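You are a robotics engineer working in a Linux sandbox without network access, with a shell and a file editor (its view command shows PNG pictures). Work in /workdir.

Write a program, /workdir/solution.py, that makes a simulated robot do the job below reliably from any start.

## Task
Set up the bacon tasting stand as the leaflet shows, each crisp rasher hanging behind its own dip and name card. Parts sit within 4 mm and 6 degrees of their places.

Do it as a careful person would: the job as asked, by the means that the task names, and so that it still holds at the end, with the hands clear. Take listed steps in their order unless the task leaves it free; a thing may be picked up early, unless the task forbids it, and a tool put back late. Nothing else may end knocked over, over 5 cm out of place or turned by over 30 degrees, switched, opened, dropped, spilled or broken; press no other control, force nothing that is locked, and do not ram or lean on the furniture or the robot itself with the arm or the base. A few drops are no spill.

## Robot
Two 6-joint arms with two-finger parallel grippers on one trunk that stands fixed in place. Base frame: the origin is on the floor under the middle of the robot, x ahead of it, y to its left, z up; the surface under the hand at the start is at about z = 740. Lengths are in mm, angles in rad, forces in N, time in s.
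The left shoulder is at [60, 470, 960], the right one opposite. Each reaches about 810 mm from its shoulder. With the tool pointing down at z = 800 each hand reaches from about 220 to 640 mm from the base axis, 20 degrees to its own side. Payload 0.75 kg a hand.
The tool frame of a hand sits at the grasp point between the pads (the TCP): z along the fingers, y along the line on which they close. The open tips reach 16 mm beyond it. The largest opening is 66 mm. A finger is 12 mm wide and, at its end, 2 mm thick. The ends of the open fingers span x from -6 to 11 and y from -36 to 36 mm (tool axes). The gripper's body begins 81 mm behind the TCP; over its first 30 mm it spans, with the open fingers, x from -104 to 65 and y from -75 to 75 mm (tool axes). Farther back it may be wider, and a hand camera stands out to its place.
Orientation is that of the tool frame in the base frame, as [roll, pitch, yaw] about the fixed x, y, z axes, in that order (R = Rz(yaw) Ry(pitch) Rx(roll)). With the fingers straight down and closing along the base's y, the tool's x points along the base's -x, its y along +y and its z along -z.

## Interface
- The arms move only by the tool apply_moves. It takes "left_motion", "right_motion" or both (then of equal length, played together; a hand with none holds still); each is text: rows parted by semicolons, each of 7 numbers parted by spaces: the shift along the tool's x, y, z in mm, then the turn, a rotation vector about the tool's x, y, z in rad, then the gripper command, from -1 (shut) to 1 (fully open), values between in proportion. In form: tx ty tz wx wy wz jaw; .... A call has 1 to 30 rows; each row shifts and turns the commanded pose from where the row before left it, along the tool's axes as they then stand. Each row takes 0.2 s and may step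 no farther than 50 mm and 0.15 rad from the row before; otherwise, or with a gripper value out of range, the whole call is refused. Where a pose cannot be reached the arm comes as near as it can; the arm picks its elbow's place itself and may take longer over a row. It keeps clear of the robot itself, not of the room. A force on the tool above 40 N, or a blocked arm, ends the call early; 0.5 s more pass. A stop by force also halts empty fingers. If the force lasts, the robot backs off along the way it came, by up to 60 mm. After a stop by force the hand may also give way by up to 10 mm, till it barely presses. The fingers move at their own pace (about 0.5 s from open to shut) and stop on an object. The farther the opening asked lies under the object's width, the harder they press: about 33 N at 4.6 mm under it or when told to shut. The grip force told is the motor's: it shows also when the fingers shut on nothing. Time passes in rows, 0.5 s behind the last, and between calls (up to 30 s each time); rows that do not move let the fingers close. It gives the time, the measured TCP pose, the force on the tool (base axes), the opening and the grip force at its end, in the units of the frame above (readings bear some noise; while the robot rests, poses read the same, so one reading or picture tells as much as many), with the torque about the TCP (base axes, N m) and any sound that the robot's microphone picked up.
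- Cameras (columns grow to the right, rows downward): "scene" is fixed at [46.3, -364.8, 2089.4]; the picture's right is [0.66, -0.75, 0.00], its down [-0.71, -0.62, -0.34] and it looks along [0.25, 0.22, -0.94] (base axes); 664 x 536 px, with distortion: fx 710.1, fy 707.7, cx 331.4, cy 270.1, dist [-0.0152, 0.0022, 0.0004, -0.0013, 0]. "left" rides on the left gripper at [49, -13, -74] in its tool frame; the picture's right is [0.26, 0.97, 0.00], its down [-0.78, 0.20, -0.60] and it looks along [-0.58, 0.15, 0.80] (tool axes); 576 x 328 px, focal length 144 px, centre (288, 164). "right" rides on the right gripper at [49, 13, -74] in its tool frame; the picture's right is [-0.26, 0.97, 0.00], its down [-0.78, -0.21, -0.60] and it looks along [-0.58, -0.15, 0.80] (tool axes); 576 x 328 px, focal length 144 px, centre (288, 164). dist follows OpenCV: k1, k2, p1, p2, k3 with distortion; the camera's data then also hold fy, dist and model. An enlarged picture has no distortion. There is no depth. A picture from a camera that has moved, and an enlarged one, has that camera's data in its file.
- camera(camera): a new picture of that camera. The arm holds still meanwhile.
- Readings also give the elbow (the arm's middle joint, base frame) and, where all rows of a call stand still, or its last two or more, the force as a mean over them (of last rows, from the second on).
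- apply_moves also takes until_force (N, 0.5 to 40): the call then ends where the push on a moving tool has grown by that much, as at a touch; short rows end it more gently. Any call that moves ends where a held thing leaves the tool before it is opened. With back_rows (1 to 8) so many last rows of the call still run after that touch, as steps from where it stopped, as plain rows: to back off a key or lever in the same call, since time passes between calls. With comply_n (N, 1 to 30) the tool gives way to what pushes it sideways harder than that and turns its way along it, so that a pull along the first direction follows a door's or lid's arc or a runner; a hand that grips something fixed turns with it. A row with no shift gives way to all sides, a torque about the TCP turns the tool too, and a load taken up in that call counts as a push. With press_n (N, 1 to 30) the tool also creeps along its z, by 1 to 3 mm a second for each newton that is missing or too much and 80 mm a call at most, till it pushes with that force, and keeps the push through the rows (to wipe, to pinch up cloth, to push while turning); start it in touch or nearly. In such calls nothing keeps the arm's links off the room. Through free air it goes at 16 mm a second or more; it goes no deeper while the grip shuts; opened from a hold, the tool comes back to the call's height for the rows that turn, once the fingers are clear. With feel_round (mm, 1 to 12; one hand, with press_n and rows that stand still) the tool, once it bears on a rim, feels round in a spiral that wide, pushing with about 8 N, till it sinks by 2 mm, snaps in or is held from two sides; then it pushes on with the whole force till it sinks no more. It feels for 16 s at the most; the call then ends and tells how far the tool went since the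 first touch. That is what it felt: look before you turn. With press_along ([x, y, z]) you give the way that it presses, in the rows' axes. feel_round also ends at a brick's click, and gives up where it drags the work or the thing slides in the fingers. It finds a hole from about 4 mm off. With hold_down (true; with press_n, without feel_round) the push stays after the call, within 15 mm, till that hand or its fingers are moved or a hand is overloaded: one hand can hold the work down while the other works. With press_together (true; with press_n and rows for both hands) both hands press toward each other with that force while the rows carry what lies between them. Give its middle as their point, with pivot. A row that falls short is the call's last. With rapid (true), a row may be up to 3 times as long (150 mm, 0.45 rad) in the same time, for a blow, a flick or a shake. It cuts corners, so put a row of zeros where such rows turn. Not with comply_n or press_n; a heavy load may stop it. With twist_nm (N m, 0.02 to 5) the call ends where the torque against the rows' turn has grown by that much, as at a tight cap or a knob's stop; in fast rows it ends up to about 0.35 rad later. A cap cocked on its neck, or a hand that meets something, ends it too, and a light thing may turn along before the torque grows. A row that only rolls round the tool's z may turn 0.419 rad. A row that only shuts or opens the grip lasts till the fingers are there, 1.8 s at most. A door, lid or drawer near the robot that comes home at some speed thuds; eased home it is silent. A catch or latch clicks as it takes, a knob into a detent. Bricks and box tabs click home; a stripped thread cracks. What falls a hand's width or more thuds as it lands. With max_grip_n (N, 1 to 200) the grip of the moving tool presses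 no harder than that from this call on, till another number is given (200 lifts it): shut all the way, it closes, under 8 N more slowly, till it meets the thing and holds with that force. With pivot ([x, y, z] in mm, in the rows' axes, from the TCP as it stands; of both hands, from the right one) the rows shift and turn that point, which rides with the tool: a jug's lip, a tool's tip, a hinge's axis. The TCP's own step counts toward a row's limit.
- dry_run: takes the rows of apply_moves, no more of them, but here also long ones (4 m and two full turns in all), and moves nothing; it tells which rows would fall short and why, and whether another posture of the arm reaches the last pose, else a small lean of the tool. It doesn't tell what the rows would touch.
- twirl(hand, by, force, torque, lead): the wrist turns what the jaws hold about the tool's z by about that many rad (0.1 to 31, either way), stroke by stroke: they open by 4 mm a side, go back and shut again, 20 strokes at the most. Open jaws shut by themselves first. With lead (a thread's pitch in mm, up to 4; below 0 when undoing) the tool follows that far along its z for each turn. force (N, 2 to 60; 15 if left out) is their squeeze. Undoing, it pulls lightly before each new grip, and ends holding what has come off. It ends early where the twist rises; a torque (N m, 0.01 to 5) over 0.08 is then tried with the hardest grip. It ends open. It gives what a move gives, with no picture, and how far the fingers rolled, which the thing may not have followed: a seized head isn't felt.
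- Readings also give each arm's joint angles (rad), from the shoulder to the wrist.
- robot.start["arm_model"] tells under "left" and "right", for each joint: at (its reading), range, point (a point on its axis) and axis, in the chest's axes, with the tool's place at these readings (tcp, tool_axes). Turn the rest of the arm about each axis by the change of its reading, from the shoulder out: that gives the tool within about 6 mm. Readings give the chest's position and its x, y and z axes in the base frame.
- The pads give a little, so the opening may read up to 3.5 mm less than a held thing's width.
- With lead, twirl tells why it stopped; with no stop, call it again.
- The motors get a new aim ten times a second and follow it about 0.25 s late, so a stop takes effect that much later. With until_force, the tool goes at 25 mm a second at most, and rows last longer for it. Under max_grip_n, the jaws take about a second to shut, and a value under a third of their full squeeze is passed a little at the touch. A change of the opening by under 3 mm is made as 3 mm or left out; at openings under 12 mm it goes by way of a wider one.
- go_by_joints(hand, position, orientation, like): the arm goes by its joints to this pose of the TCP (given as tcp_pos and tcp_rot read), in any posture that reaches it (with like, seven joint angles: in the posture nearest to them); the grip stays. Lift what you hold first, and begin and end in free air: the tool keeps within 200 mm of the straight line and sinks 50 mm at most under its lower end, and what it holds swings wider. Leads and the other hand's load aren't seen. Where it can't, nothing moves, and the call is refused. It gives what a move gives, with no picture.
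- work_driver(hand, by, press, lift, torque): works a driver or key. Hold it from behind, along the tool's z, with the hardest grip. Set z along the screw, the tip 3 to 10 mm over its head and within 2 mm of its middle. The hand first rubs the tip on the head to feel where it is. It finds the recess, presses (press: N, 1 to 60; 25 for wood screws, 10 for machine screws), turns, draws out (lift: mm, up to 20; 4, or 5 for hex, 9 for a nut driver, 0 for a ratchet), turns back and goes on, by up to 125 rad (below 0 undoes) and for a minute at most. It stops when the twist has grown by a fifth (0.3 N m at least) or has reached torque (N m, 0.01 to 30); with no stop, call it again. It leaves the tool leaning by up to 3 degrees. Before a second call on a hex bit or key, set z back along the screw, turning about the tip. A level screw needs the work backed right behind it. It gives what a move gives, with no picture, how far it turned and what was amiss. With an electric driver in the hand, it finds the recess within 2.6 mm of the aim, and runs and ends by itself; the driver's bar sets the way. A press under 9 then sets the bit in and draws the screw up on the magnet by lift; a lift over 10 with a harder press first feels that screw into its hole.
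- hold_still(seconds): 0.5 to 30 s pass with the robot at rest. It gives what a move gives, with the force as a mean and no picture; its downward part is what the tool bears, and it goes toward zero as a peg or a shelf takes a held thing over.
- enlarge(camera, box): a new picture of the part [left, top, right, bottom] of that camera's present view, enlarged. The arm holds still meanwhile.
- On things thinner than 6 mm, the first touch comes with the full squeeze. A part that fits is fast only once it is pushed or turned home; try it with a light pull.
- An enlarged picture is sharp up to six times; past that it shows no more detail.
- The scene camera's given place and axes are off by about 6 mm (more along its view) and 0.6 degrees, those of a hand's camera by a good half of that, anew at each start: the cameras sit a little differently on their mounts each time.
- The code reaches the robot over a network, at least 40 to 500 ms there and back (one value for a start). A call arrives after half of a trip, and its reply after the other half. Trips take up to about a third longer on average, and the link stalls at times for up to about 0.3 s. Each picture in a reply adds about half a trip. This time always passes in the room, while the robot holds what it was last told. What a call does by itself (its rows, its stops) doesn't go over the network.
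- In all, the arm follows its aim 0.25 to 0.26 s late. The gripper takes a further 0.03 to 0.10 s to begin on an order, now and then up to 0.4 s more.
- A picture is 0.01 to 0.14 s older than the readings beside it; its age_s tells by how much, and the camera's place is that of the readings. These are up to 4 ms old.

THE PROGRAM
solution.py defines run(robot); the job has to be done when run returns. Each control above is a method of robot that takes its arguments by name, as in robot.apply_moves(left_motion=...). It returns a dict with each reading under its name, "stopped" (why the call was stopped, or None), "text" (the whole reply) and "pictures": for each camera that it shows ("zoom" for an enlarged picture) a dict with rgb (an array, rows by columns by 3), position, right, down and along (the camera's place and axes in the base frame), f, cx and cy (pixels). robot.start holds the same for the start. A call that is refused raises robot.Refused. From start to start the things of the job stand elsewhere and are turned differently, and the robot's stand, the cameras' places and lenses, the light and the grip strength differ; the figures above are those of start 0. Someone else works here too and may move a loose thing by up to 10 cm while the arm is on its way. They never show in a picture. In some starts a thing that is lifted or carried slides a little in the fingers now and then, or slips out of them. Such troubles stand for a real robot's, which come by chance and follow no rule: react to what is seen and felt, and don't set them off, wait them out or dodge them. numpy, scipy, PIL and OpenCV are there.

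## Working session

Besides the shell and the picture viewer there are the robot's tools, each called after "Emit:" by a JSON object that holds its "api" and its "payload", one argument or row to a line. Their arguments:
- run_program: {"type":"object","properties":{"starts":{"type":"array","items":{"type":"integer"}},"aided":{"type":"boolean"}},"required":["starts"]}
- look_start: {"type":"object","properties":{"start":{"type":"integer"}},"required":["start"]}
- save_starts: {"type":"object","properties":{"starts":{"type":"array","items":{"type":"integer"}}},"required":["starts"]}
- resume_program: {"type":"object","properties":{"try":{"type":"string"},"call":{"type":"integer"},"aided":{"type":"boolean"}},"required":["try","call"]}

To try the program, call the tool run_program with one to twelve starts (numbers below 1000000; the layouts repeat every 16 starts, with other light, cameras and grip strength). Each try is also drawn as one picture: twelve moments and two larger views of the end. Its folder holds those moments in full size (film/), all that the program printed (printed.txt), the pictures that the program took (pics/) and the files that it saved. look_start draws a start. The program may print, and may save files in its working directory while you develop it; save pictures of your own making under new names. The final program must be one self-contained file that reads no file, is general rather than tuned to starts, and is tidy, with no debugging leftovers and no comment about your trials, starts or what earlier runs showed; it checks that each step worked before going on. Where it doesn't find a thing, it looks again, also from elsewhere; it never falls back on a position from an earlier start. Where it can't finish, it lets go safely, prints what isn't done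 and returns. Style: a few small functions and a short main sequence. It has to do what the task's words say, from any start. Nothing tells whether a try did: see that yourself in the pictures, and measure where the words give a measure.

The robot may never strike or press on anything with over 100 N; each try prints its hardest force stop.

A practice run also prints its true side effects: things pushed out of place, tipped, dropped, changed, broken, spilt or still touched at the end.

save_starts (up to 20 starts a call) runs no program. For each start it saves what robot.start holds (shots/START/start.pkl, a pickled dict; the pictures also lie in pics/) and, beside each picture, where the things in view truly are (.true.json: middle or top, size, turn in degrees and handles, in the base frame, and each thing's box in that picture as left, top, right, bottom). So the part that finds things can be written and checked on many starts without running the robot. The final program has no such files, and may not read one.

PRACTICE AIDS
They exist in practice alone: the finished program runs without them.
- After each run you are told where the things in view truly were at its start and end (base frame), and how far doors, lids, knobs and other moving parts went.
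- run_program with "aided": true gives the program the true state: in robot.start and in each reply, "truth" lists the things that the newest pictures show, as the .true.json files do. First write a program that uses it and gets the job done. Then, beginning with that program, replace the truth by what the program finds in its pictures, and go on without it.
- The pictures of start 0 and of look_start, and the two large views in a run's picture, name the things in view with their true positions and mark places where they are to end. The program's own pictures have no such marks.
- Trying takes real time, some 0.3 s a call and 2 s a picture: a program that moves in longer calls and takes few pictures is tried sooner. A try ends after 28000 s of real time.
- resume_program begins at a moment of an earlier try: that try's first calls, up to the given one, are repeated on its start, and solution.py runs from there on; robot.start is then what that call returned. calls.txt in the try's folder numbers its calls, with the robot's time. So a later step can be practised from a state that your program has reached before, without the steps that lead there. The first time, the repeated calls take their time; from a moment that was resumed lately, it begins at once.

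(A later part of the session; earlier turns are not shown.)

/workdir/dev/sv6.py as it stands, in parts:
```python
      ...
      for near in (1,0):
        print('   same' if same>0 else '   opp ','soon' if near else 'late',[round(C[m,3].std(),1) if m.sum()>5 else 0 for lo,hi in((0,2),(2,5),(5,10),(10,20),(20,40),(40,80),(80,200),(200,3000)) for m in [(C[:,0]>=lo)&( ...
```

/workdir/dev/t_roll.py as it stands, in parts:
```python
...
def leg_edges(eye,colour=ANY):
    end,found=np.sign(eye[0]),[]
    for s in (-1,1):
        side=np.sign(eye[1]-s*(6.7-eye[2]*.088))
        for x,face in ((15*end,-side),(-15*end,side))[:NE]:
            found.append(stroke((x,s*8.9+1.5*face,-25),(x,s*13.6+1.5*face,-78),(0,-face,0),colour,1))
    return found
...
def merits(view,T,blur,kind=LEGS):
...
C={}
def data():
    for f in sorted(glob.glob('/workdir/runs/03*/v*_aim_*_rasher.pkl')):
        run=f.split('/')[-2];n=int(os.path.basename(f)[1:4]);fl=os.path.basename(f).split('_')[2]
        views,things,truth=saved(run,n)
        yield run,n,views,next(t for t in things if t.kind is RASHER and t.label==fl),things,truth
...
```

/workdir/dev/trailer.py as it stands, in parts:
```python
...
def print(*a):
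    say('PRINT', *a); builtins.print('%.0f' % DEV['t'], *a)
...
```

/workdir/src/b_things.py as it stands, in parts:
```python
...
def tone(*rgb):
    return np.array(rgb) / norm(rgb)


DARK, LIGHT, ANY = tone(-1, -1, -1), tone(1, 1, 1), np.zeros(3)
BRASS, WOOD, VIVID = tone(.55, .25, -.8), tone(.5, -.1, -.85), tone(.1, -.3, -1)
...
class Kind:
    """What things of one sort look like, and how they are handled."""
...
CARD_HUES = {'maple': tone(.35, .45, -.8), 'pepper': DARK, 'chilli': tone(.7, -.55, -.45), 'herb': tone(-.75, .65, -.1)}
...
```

View /workdir/tmp/a.png

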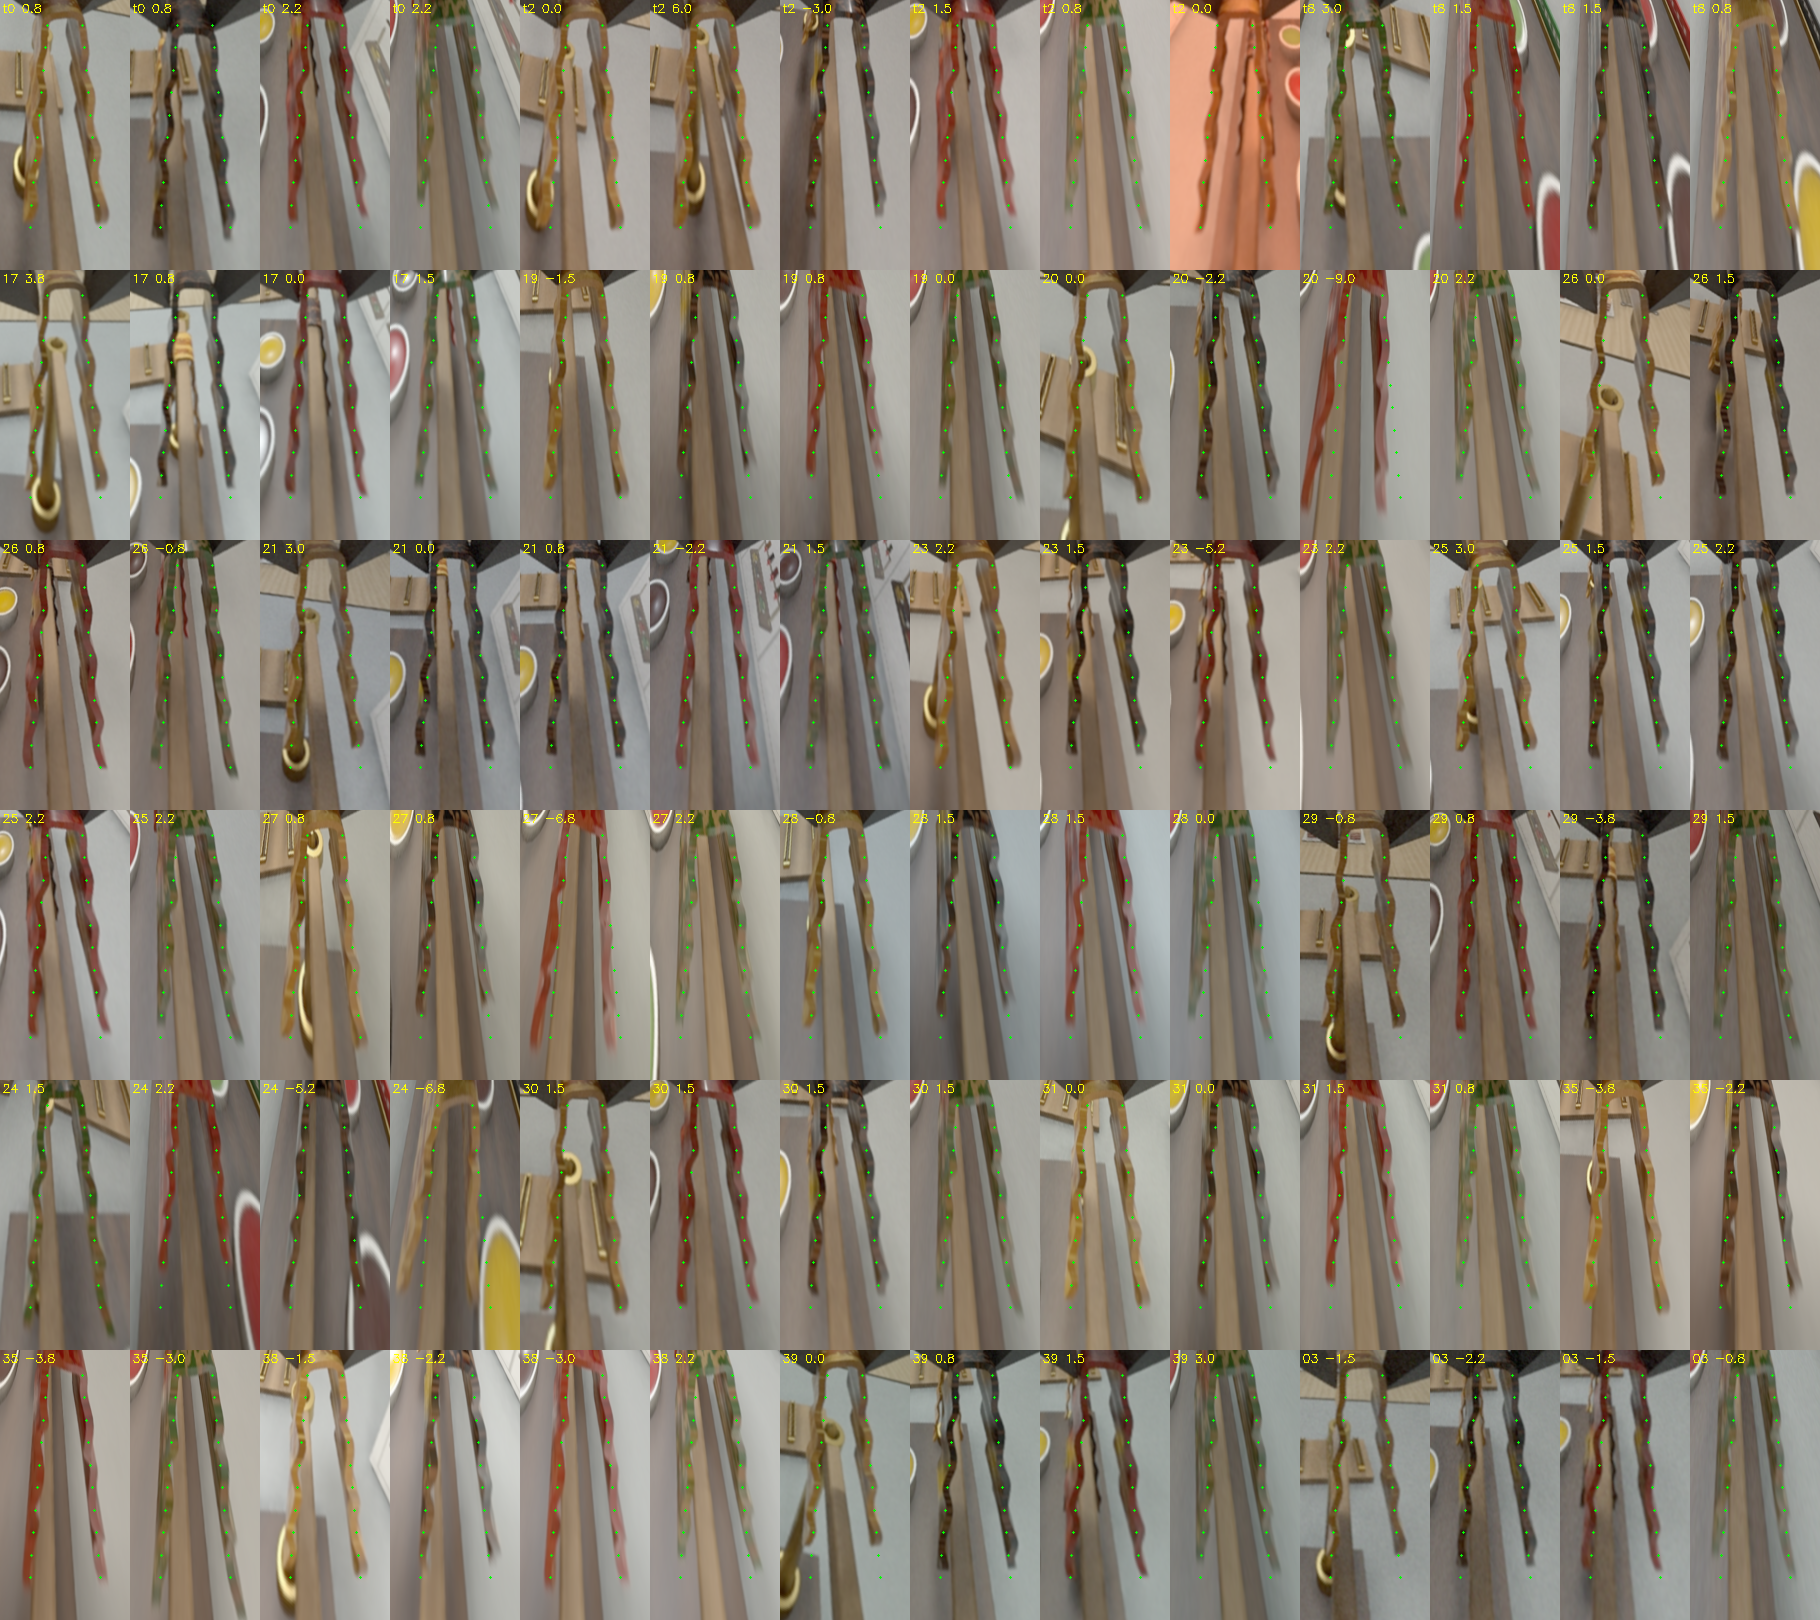

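```bash
cd /workdir/dev && cat > t_roll2.py <<'E'
import t_roll
from t_roll import *
D=list(data())
H={'any':lambda f:ANY,'vivid':lambda f:VIVID,'card':lambda f:CARD_HUES[f],
   'own':lambda f:{'maple':tone(.2,-.2,-1),'pepper':tone(-.8,-1,-1),'chilli':tone(.1,-.8,-.7),'herb':tone(-.5,-.3,-.9)}[f],'mid':lambda f:tone(-.25,-.6,-1)}
res={}
for ne in (2,1):
  t_roll.NE=ne
  for blur in (.7,1,1.5):
    for h,fn in H.items():
        R=[]
        for run,n,views,part,things,truth in D:
            C.clear();k=Kind('legs',lambda eye:leg_edges(eye,fn(part.label)),[])
            m=np.array([x[:2] for x in merits(views[1],part.T,blur,k)]);b=m[m[:,0].argmax()];far_=m[abs(m[:,1]-b[1])>3.5]
            R.append((b[1],b[0],b[0]-far_[:,0].max()))
        res[ne,blur,h]=np.array(R)
ref=np.median([r[:,0] for r in res.values()],0)
for k,r in res.items():
    e=r[:,0]-ref;print(k,'bias %.1f sd %.1f bad %d'%(np.median(e),e.std(),(abs(e)>2.4).sum()),'merit',np.percentile(r[:,1],[0,10,50]).round(),'margin',np.percentile(r[:,2],[0,10,50]).round(),[(D[i][0][-2:],D[i][3].label[:2],e[i].round(1)) for i in np.nonzero(abs(e)>2.4)[0]][:5])
pickle.dump(ref,open('../tmp/rollref.pkl','wb'))
E
python t_roll2.py | sed 's/np.float64//g'
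```

```text
(2, 0.7, 'any') bias 0.0 sd 1.2 bad 3 merit [57. 58. 60.] margin [0. 3. 9.] [('t8', 'pe', (4.5)), ('24', 'ma', (-6.0)), ('38', 'pe', (-5.2))]
(2, 0.7, 'vivid') bias 0.0 sd 1.3 bad 4 merit [29. 41. 50.] margin [ 1.  8. 21.] [('t8', 'ch', (-5.2)), ('t8', 'pe', (-5.2)), ('t8', 'ma', (-4.5)), ('30', 'ma', (3.8))]
(2, 0.7, 'card') bias 0.0 sd 2.7 bad 16 merit [20. 22. 45.] margin [ 1.  4. 20.] [('t0', 'he', (-9.8)), ('t2', 'he', (-6.0)), ('t8', 'pe', (-5.2)), ('19', 'he', (-3.8)), ('20', 'he', (-8.2))]
(2, 0.7, 'own') bias 0.0 sd 1.2 bad 3 merit [29. 40. 50.] margin [ 1.  6. 21.] [('t8', 'pe', (-5.2)), ('t8', 'ma', (-5.2)), ('30', 'ma', (3.0))]
(2, 0.7, 'mid') bias 0.0 sd 1.3 bad 4 merit [28. 41. 50.] margin [ 2.  7. 19.] [('t8', 'pe', (-5.2)), ('t8', 'ma', (-5.2)), ('24', 'ma', (-3.8)), ('30', 'ma', (3.8))]
(2, 1, 'any') bias 0.0 sd 1.3 bad 3 merit [57. 60. 62.] margin [0. 1. 6.] [('20', 'ch', (-6.8)), ('27', 'ch', (-3.0)), ('24', 'ma', (-4.5))]
(2, 1, 'vivid') bias 0.0 sd 1.2 bad 6 merit [32. 43. 53.] margin [ 0.  8. 18.] [('t8', 'ch', (-3.8)), ('t8', 'pe', (-4.5)), ('t8', 'ma', (-4.5)), ('20', 'pe', (-3.8)), ('26', 'pe', (-3.0))]
(2, 1, 'card') bias 0.0 sd 2.3 bad 13 merit [20. 24. 49.] margin [ 0.  5. 19.] [('t2', 'he', (-5.2)), ('t8', 'pe', (-5.2)), ('26', 'pe', (-3.0)), ('23', 'he', (-8.2)), ('27', 'he', (-6.0))]
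(2, 1, 'own') bias 0.0 sd 1.3 bad 6 merit [34. 42. 55.] margin [ 0.  5. 18.] [('t2', 'he', (-6.0)), ('t8', 'ch', (-3.8)), ('t8', 'pe', (-5.2)), ('t8', 'ma', (-4.5)), ('26', 'pe', (-3.0))]
(2, 1, 'mid') bias 0.0 sd 1.3 bad 6 merit [28. 42. 53.] margin [ 0.  6. 18.] [('t8', 'ch', (-3.8)), ('t8', 'pe', (-5.2)), ('t8', 'ma', (-5.2)), ('26', 'pe', (-3.0)), ('24', 'ma', (-3.8))]
(2, 1.5, 'any') bias 0.0 sd 2.1 bad 11 merit [60. 61. 63.] margin [0. 1. 3.] [('t8', 'ch', (-3.8)), ('19', 'pe', (-6.8)), ('19', 'he', (-6.0)), ('20', 'ch', (-6.8)), ('27', 'he', (-9.0))]
(2, 1.5, 'vivid') bias -0.8 sd 1.4 bad 14 merit [35. 44. 59.] margin [ 0.  5. 14.] [('t2', 'he', (-4.5)), ('t8', 'ch', (-3.0)), ('t8', 'pe', (-4.5)), ('t8', 'ma', (-5.2)), ('20', 'pe', (-3.8))]
(2, 1.5, 'card') bias -0.8 sd 2.1 bad 17 merit [20. 27. 54.] margin [ 0.  4. 16.] [('t2', 'he', (-5.2)), ('t8', 'pe', (-5.2)), ('t8', 'ma', (-6.8)), ('20', 'pe', (-3.8)), ('26', 'pe', (-3.0))]
(2, 1.5, 'own') bias -0.4 sd 1.7 bad 17 merit [36. 44. 60.] margin [ 0.  5. 12.] [('t2', 'he', (-5.2)), ('t8', 'ch', (-3.0)), ('t8', 'pe', (-5.2)), ('t8', 'ma', (-5.2)), ('20', 'pe', (-3.8))]
(2, 1.5, 'mid') bias -0.8 sd 1.7 bad 18 merit [31. 44. 60.] margin [ 0.  5. 13.] [('t2', 'he', (-4.5)), ('t8', 'ch', (-3.0)), ('t8', 'pe', (-5.2)), ('t8', 'ma', (-5.2)), ('19', 'ch', (-5.2))]
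(1, 0.7, 'any') bias 0.6 sd 1.1 bad 6 merit [58. 60. 63.] margin [0. 1. 3.] [('26', 'he', (3.8)), ('25', 'ch', (3.0)), ('28', 'ch', (3.8)), ('24', 'he', (3.0)), ('24', 'ma', (4.5))]
(1, 0.7, 'vivid') bias 0.0 sd 0.6 bad 1 merit [44. 54. 61.] margin [ 2. 14. 29.] [('19', 'pe', (3.0))]
(1, 0.7, 'card') bias 0.0 sd 0.7 bad 1 merit [18. 26. 59.] margin [ 3. 11. 30.] [('30', 'ma', (3.0))]
(1, 0.7, 'own') bias 0.0 sd 0.6 bad 0 merit [47. 55. 61.] margin [ 2. 11. 28.] []
(1, 0.7, 'mid') bias 0.0 sd 1.0 bad 1 merit [21. 52. 61.] margin [ 0. 10. 26.] [('24', 'ma', (7.5))]
(1, 1, 'any') bias 0.0 sd 1.3 bad 7 merit [60. 63. 64.] margin [0. 1. 2.] [('t2', 'ma', (5.2)), ('t2', 'ch', (4.5)), ('26', 'he', (3.8)), ('24', 'he', (3.0)), ('24', 'ma', (4.5))]
(1, 1, 'vivid') bias 0.0 sd 0.6 bad 0 merit [51. 59. 63.] margin [ 3.  7. 24.] []
(1, 1, 'card') bias 0.0 sd 0.6 bad 1 merit [22. 31. 62.] margin [ 2.  7. 29.] [('30', 'ma', (3.0))]
(1, 1, 'own') bias 0.0 sd 0.5 bad 0 merit [53. 60. 64.] margin [ 2.  6. 22.] []
(1, 1, 'mid') bias 0.0 sd 0.6 bad 0 merit [31. 57. 64.] margin [ 2.  5. 20.] []
(1, 1.5, 'any') bias 0.0 sd 1.3 bad 4 merit [62. 63. 64.] margin [0. 0. 1.] [('t8', 'ma', (-3.0)), ('28', 'pe', (3.0)), ('24', 'ma', (3.8)), ('39', 'ma', (8.6))]
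(1, 1.5, 'vivid') bias 0.0 sd 0.4 bad 0 merit [56. 62. 64.] margin [ 1.  5. 18.] []
(1, 1.5, 'card') bias 0.0 sd 0.7 bad 2 merit [26. 37. 64.] margin [ 0.  5. 21.] [('28', 'pe', (-3.8)), ('30', 'ma', (3.0))]
(1, 1.5, 'own') bias 0.0 sd 0.6 bad 1 merit [59. 62. 64.] margin [ 0.  4. 16.] [('28', 'pe', (-3.8))]
(1, 1.5, 'mid') bias 0.0 sd 0.7 bad 2 merit [39. 61. 64.] margin [ 0.  2. 16.] [('25', 'ma', (-3.0)), ('28', 'pe', (-3.8))]
```

```bash
cd /workdir && wc -l src/*.py && cat src/h_work.py
```

```text
  110 src/a_base.py
  295 src/b_things.py
  159 src/c_vision.py
  176 src/d_arm.py
  184 src/e_world.py
  184 src/f_travel.py
  128 src/g_plan.py
  277 src/h_work.py
 1513 total


# ---------------------------------------------------------------- looking closely

def close_views(world, arm, part, *poses):
    """The hand camera's whole view, and an enlarged one of the part's lower end at these poses."""
    corners = part.kind.corners[part.kind.corners[:, 2] < 50]
    points = np.vstack([carry(T, corners) + shift for T in poses for shift in np.vstack([np.eye(3), -np.eye(3)]) * 12])
    return [world.look(arm), world.look(arm, points)]


def refit(world, views, thing, near):
    """Renews a thing's pose, best at the point near; it counts as in its seat unless it plainly is not. Tells whether it was seen."""
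    home = thing.home
    about = pose(home[:3, :3], near)
    found = fit(views, thing, home, thing.slack, 3, home if thing.support else about)
    if found.share < 0.8 and thing is not world.stand:
        if not thing.support:
            other = fit(views, thing, nearby(views[0], thing.kind, home, 12), RESTING, 3, about)
        elif thing.kind.strays:
            sharp = views[1:] if thing.kind is CARD else views
            found, *others = [fit(sharp, thing, home @ stray, thing.slack, 3) for stray in [at(), *thing.kind.strays]]
            other = best_of(others)
        else:
            other = best_of(fit(views, thing, home @ at(z=z), (3, 3, 2, 3, 3, 2), 5) for z in (0, 4))
        if other.share > (found.share if thing.slack is RESTING else max(found.share + 0.11, 0.69)):
            found, thing.seat = other, thing.seat if thing.support else levelled(other.T)
    seen = found.share > thing.kind.proof
    world.shift(thing, found.T if seen else home)
    return seen


def confirm(world, views, thing, near):
    """Refits a thing and what bears it; what is not there is lost."""
    if thing.support:
        confirm(world, views, thing.support, near)
    if not refit(world, views, thing, near):
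        thing.lost = True
        raise Trouble('%s is not where it was' % thing)


def inspect(world, arm, part, thing):
    """Confirms a thing in close views of a part."""
    confirm(world, close_views(world, arm, part, part.T), thing, part.T[:3, 3])


def check_hold(arm, views):
    """Finds how the part lies in the fingers: as it was taken, unless it has plainly slid."""
    part, about = arm.load, arm.tool @ at(*TIP)
    extent, tips = norm(carry(inv(about) @ part.T, part.kind.corners), axis=1).max(), (inv(part.T) @ about)[2, 3]

    def slid(drop, play):
        return fit(views, part, part.T @ at(z=-drop), (.6, play / extent / DEG, .5, play, .5, play), 2 + play, about)
    by_the_pin = part.kind is POST and arm.gap < 9
    found = slid(by_the_pin * (SHOULDER + 2 - tips), 1.1)
    if found.share < 0.8 and not by_the_pin:
        other = best_of(slid(drop, 4.5) for drop in np.arange(0, max(part.kind.top - tips, 1), 7))
        found = other if other.share > max(found.share + 0.12, 0.75) else found
    part.T, arm.held = found.T, inv(arm.tool) @ found.T


def seems_there(views, part):
    """Renews a part's pose from afar; in doubt it stands upright."""
    fits = [fit(views, part, part.home @ lapse, part.slack, 2) for lapse in [at(), *part.kind.lapses]]
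    found = max(fits, key=lambda found: found.share - lean_of(found.T) / 4)
    seen = found.share > {POST: 0.16, RAIL: 0.4, RASHER: 0.4}.get(part.kind, 0.62)
    part.T = found.T if seen else part.home
    return seen


def review(world, parts, within):
    """Looks the parts over with the scene camera; gives those that seem not to be in their places.
    The rail is held by its pins, so a small shift of it is the camera's error at that height."""
    stand_back(world)
    views = [world.zoom(carry(world.stand.home, half * [1, 1, 5])) for half in STAND_HALVES]
    world.rest(world.stand, None, fit(views, world.stand, world.stand.home, (.02, .02, .5, 2, 2, .2), 4).T)
    unseen = [part for part in parts if part.known and any(in_view(view, part) for view in views) and not seems_there(views, part)]
    error = world.offset(world.rail)[:3, 3]
    for part in parts if norm(error) < 2.5 else []:
        part.T = at(*-world.stand.T[:3, :3] @ error * (part.kind in ALOFT)) @ part.T
    return [part for part in parts if part in unseen or not world.is_placed(part, within)]


# ---------------------------------------------------------------- taking and putting

def lookout(world, stance, part):
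    """A pose over the seat for a good look; the hand is tilted back till it also sees enough of the support."""
    arm, support = stance.arm, stance.support
    arm.opening = 66
    for pitch in (0, 12, 24, 36):
        T = arm.within_reach(hover(stance, part, part.kind.lookout) @ pose(ry(pitch * DEG)))
        if not support or len(View(arm.lens, T @ arm.mount, fingers(T, 66), world.bodies()).edges(support, support.T)) > 40:
            break
    return beside(world, arm, T, part.kind.asides[0])


def grasp(part, stance):
    """Closes the fingers on a part where it was last seen, which sets it upright; gives the stance for that pose."""
    arm, kind, expected = stance.arm, part.kind, stance.place
    arm.origin = stance
    stance = replace(stance, support=None, seat=levelled(part.T, part.T[2, 3]))
    if norm((stance.place - expected)[:3, 3]) > 15 or arm.strain(stance.tool) > 0.06:
        raise Trouble('%s has moved' % part)
    arm.opening = kind.opening
    arm.move(hover(stance, part))
    arm.move(stance.tool)
    arm.settle(stance.tool, 1.5)
    offset = untwist(inv(stance.tool) @ arm.tool) * [0, 1, 0, 1, 0, 1]
    arm.grip(0, kind.force)
    if not 0.4 * kind.width < arm.gap < kind.width + 4:
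        raise Trouble('the fingers did not close on %s' % part)
    arm.load, arm.held, part.support = part, inv(stance.grasp @ twist(offset)), None
    return stance


def release(world, stance):
    arm, part = stance.arm, stance.arm.load
    arm.move(arm.tool, learn=False)
    arm.load = None
    world.rest(part, stance.support, stance.seat)
    arm.grip(part.kind.opening)
    arm.move(hover(stance, part))


def take(part, stance):
    stance.arm.move(grasp(part, stance).above(part.kind.lift), 6)


def insert(world, stance, nudge):
    """Aims the held part at its seat, a nudge beside it, and leads it in; tells whether it went in."""
    arm, part = stance.arm, stance.arm.load
    views = close_views(world, arm, part, part.T, stance.place)
    if part.kind is not RAIL:
        check_hold(arm, views)
    if stance.support:
        confirm(world, views, stance.support, stance.place[:3, 3])
    stance.grasp, aside = inv(arm.held), at(*nudge * arm.tool[:2, 0] / norm(arm.tool[:2, 0]))
    top, mouth, *inside = [aside @ T for T in [stance.above(part.kind.lift)] + stance.entry(part.kind.depth)]
    arm.follow(path([arm.tool, raised(arm, arm.tool, top[2, 3]), top, mouth], 7))
    arm.settle(mouth, 0.9, arm.held[:3, 3])
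    arm.follow(path([arm.tool] + inside, 2.5), learn=False)
    if arm.miss(inside[-1], arm.held[:3, 3])[2] > 5.7:
        return False
    if part.kind.depth:
        arm.move(aside @ stance.above(-2.5), 4, learn=False)
    _, across, height = arm.miss(stance.tool, arm.held[:3, 3]) @ stance.place[:3, :3]
    return max(height, abs(across)) < 2.9 if stance.corner else height < 5.7


def put(world, part, stance):
    arm, kind = stance.arm, part.kind
    stance.grasp = inv(arm.held)
    for nudge in (0, 1.5, -1.5, 0, 3, -3):
        travel(world, arm, beside(world, arm, stance.above(kind.lift), kind.asides[1], stance.support if kind is POST else None))
        if insert(world, stance, nudge):
            return release(world, stance)
        arm.move(stance.above(kind.lift), 6)
    raise Trouble('%s does not go into its seat' % part)


def adjust(world, part, stance):
    """Sets a part straight without taking it from its seat."""
    arm = stance.arm
    grasp(part, stance)
    if part.kind in ALOFT:
        stance.grasp = inv(arm.held)
        arm.move(stance.above(1.5), 4)
        arm.settle(stance.above(1.5), 0.7, arm.held[:3, 3])
    release(world, stance)


def bring(world, part):
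    """Brings a part to its place, by way of a resting place where one hand cannot."""
    for _ in range(4):
        if not part.known:
            raise Trouble('%s is not in sight' % part)
        source, target = Planner(world, part).first_leg()
        askew = world.is_seated(part) and not world.is_placed(part, 2)
        travel(world, source.arm, lookout(world, source, part))
        inspect(world, source.arm, part, world.stand if askew else part)
        if world.is_placed(part) and not askew:
            return
        if world.is_seated(part):
            adjust(world, part, source)
            target = source
        else:
            take(part, source)
            put(world, part, target)
        target.arm.move(lookout(world, target, part))
        inspect(world, target.arm, part, part)
        if world.is_placed(part):
            return
    if not world.is_seated(part):
        raise Trouble('%s does not stay in its place' % part)


def let_go(world):
    """Frees the hands; what one holds goes back where it came from, or is set down there as well as may be."""
    for arm in world.arms:
        part = arm.load
        if part:
            try:
                if not all(thing.known for thing in world.fixtures):
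                    look_round(world, world.fixtures)
                put(world, part, arm.origin)
            except Trouble as trouble:
                print(trouble)
        if arm.load:
            travel(world, arm, arm.origin.above(part.kind.lift))
            arm.move(arm.origin.above(part.kind.depth / 2), 4, learn=False)
            release(world, arm.origin)
            part.lost = True
        if arm.opening == 0:
            arm.grip(min(arm.gap + 20, 66))


# ---------------------------------------------------------------- the job

def place_all(world, parts):
    """Sees to each part in turn; one that gives trouble waits till the others are done."""
    queue = list(parts)
    for _ in range(len(parts) + 6):
        part = queue.pop(0)
        try:
            bring(world, part)
        except Trouble as trouble:
            print(trouble)
            queue.append(part)
            let_go(world)
            look_round(world, world.things)
            if not any(part.known for part in queue):
                break
        if not queue:
            return
    raise Trouble('gave up on ' + ', '.join(map(str, queue)))


def do_step(world, step):
    """Places a step's parts, the farthest first, and then sets right whatever of the work so far seems amiss."""
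    place_all(world, sorted(step, key=lambda part: -norm(world.offset(part)[:2, 3])))
    for within in (2.4, 2.8, 3.2):
        amiss = review(world, world.parts[:world.parts.index(step[-1]) + 1], within)
        if not amiss:
            return
        place_all(world, amiss)
    stand_back(world)


def get_ready(world):
    """Finds the things and calibrates the cameras and arms."""
    survey(world, clear_view(world), world.things)
    if not world.stand.known:
        look_round(world, [world.stand])
    calibrate(world)
    look_round(world, world.things)


def withdraw(world):
    """Leaves the job with the hands empty and clear."""
    try:
        let_go(world)
        stand_back(world)
    except Trouble as trouble:
        print(trouble)


def run(robot):
    world = World(robot)
    try:
        get_ready(world)
        for step in world.steps:
            do_step(world, step)
    except (Trouble, robot.Refused) as trouble:
        print(trouble)
        withdraw(world)
    undone = [str(part) for part in world.parts if not world.is_placed(part, 4)]
    print('not done: ' + ', '.join(undone) if undone else 'the stand is set up')
```

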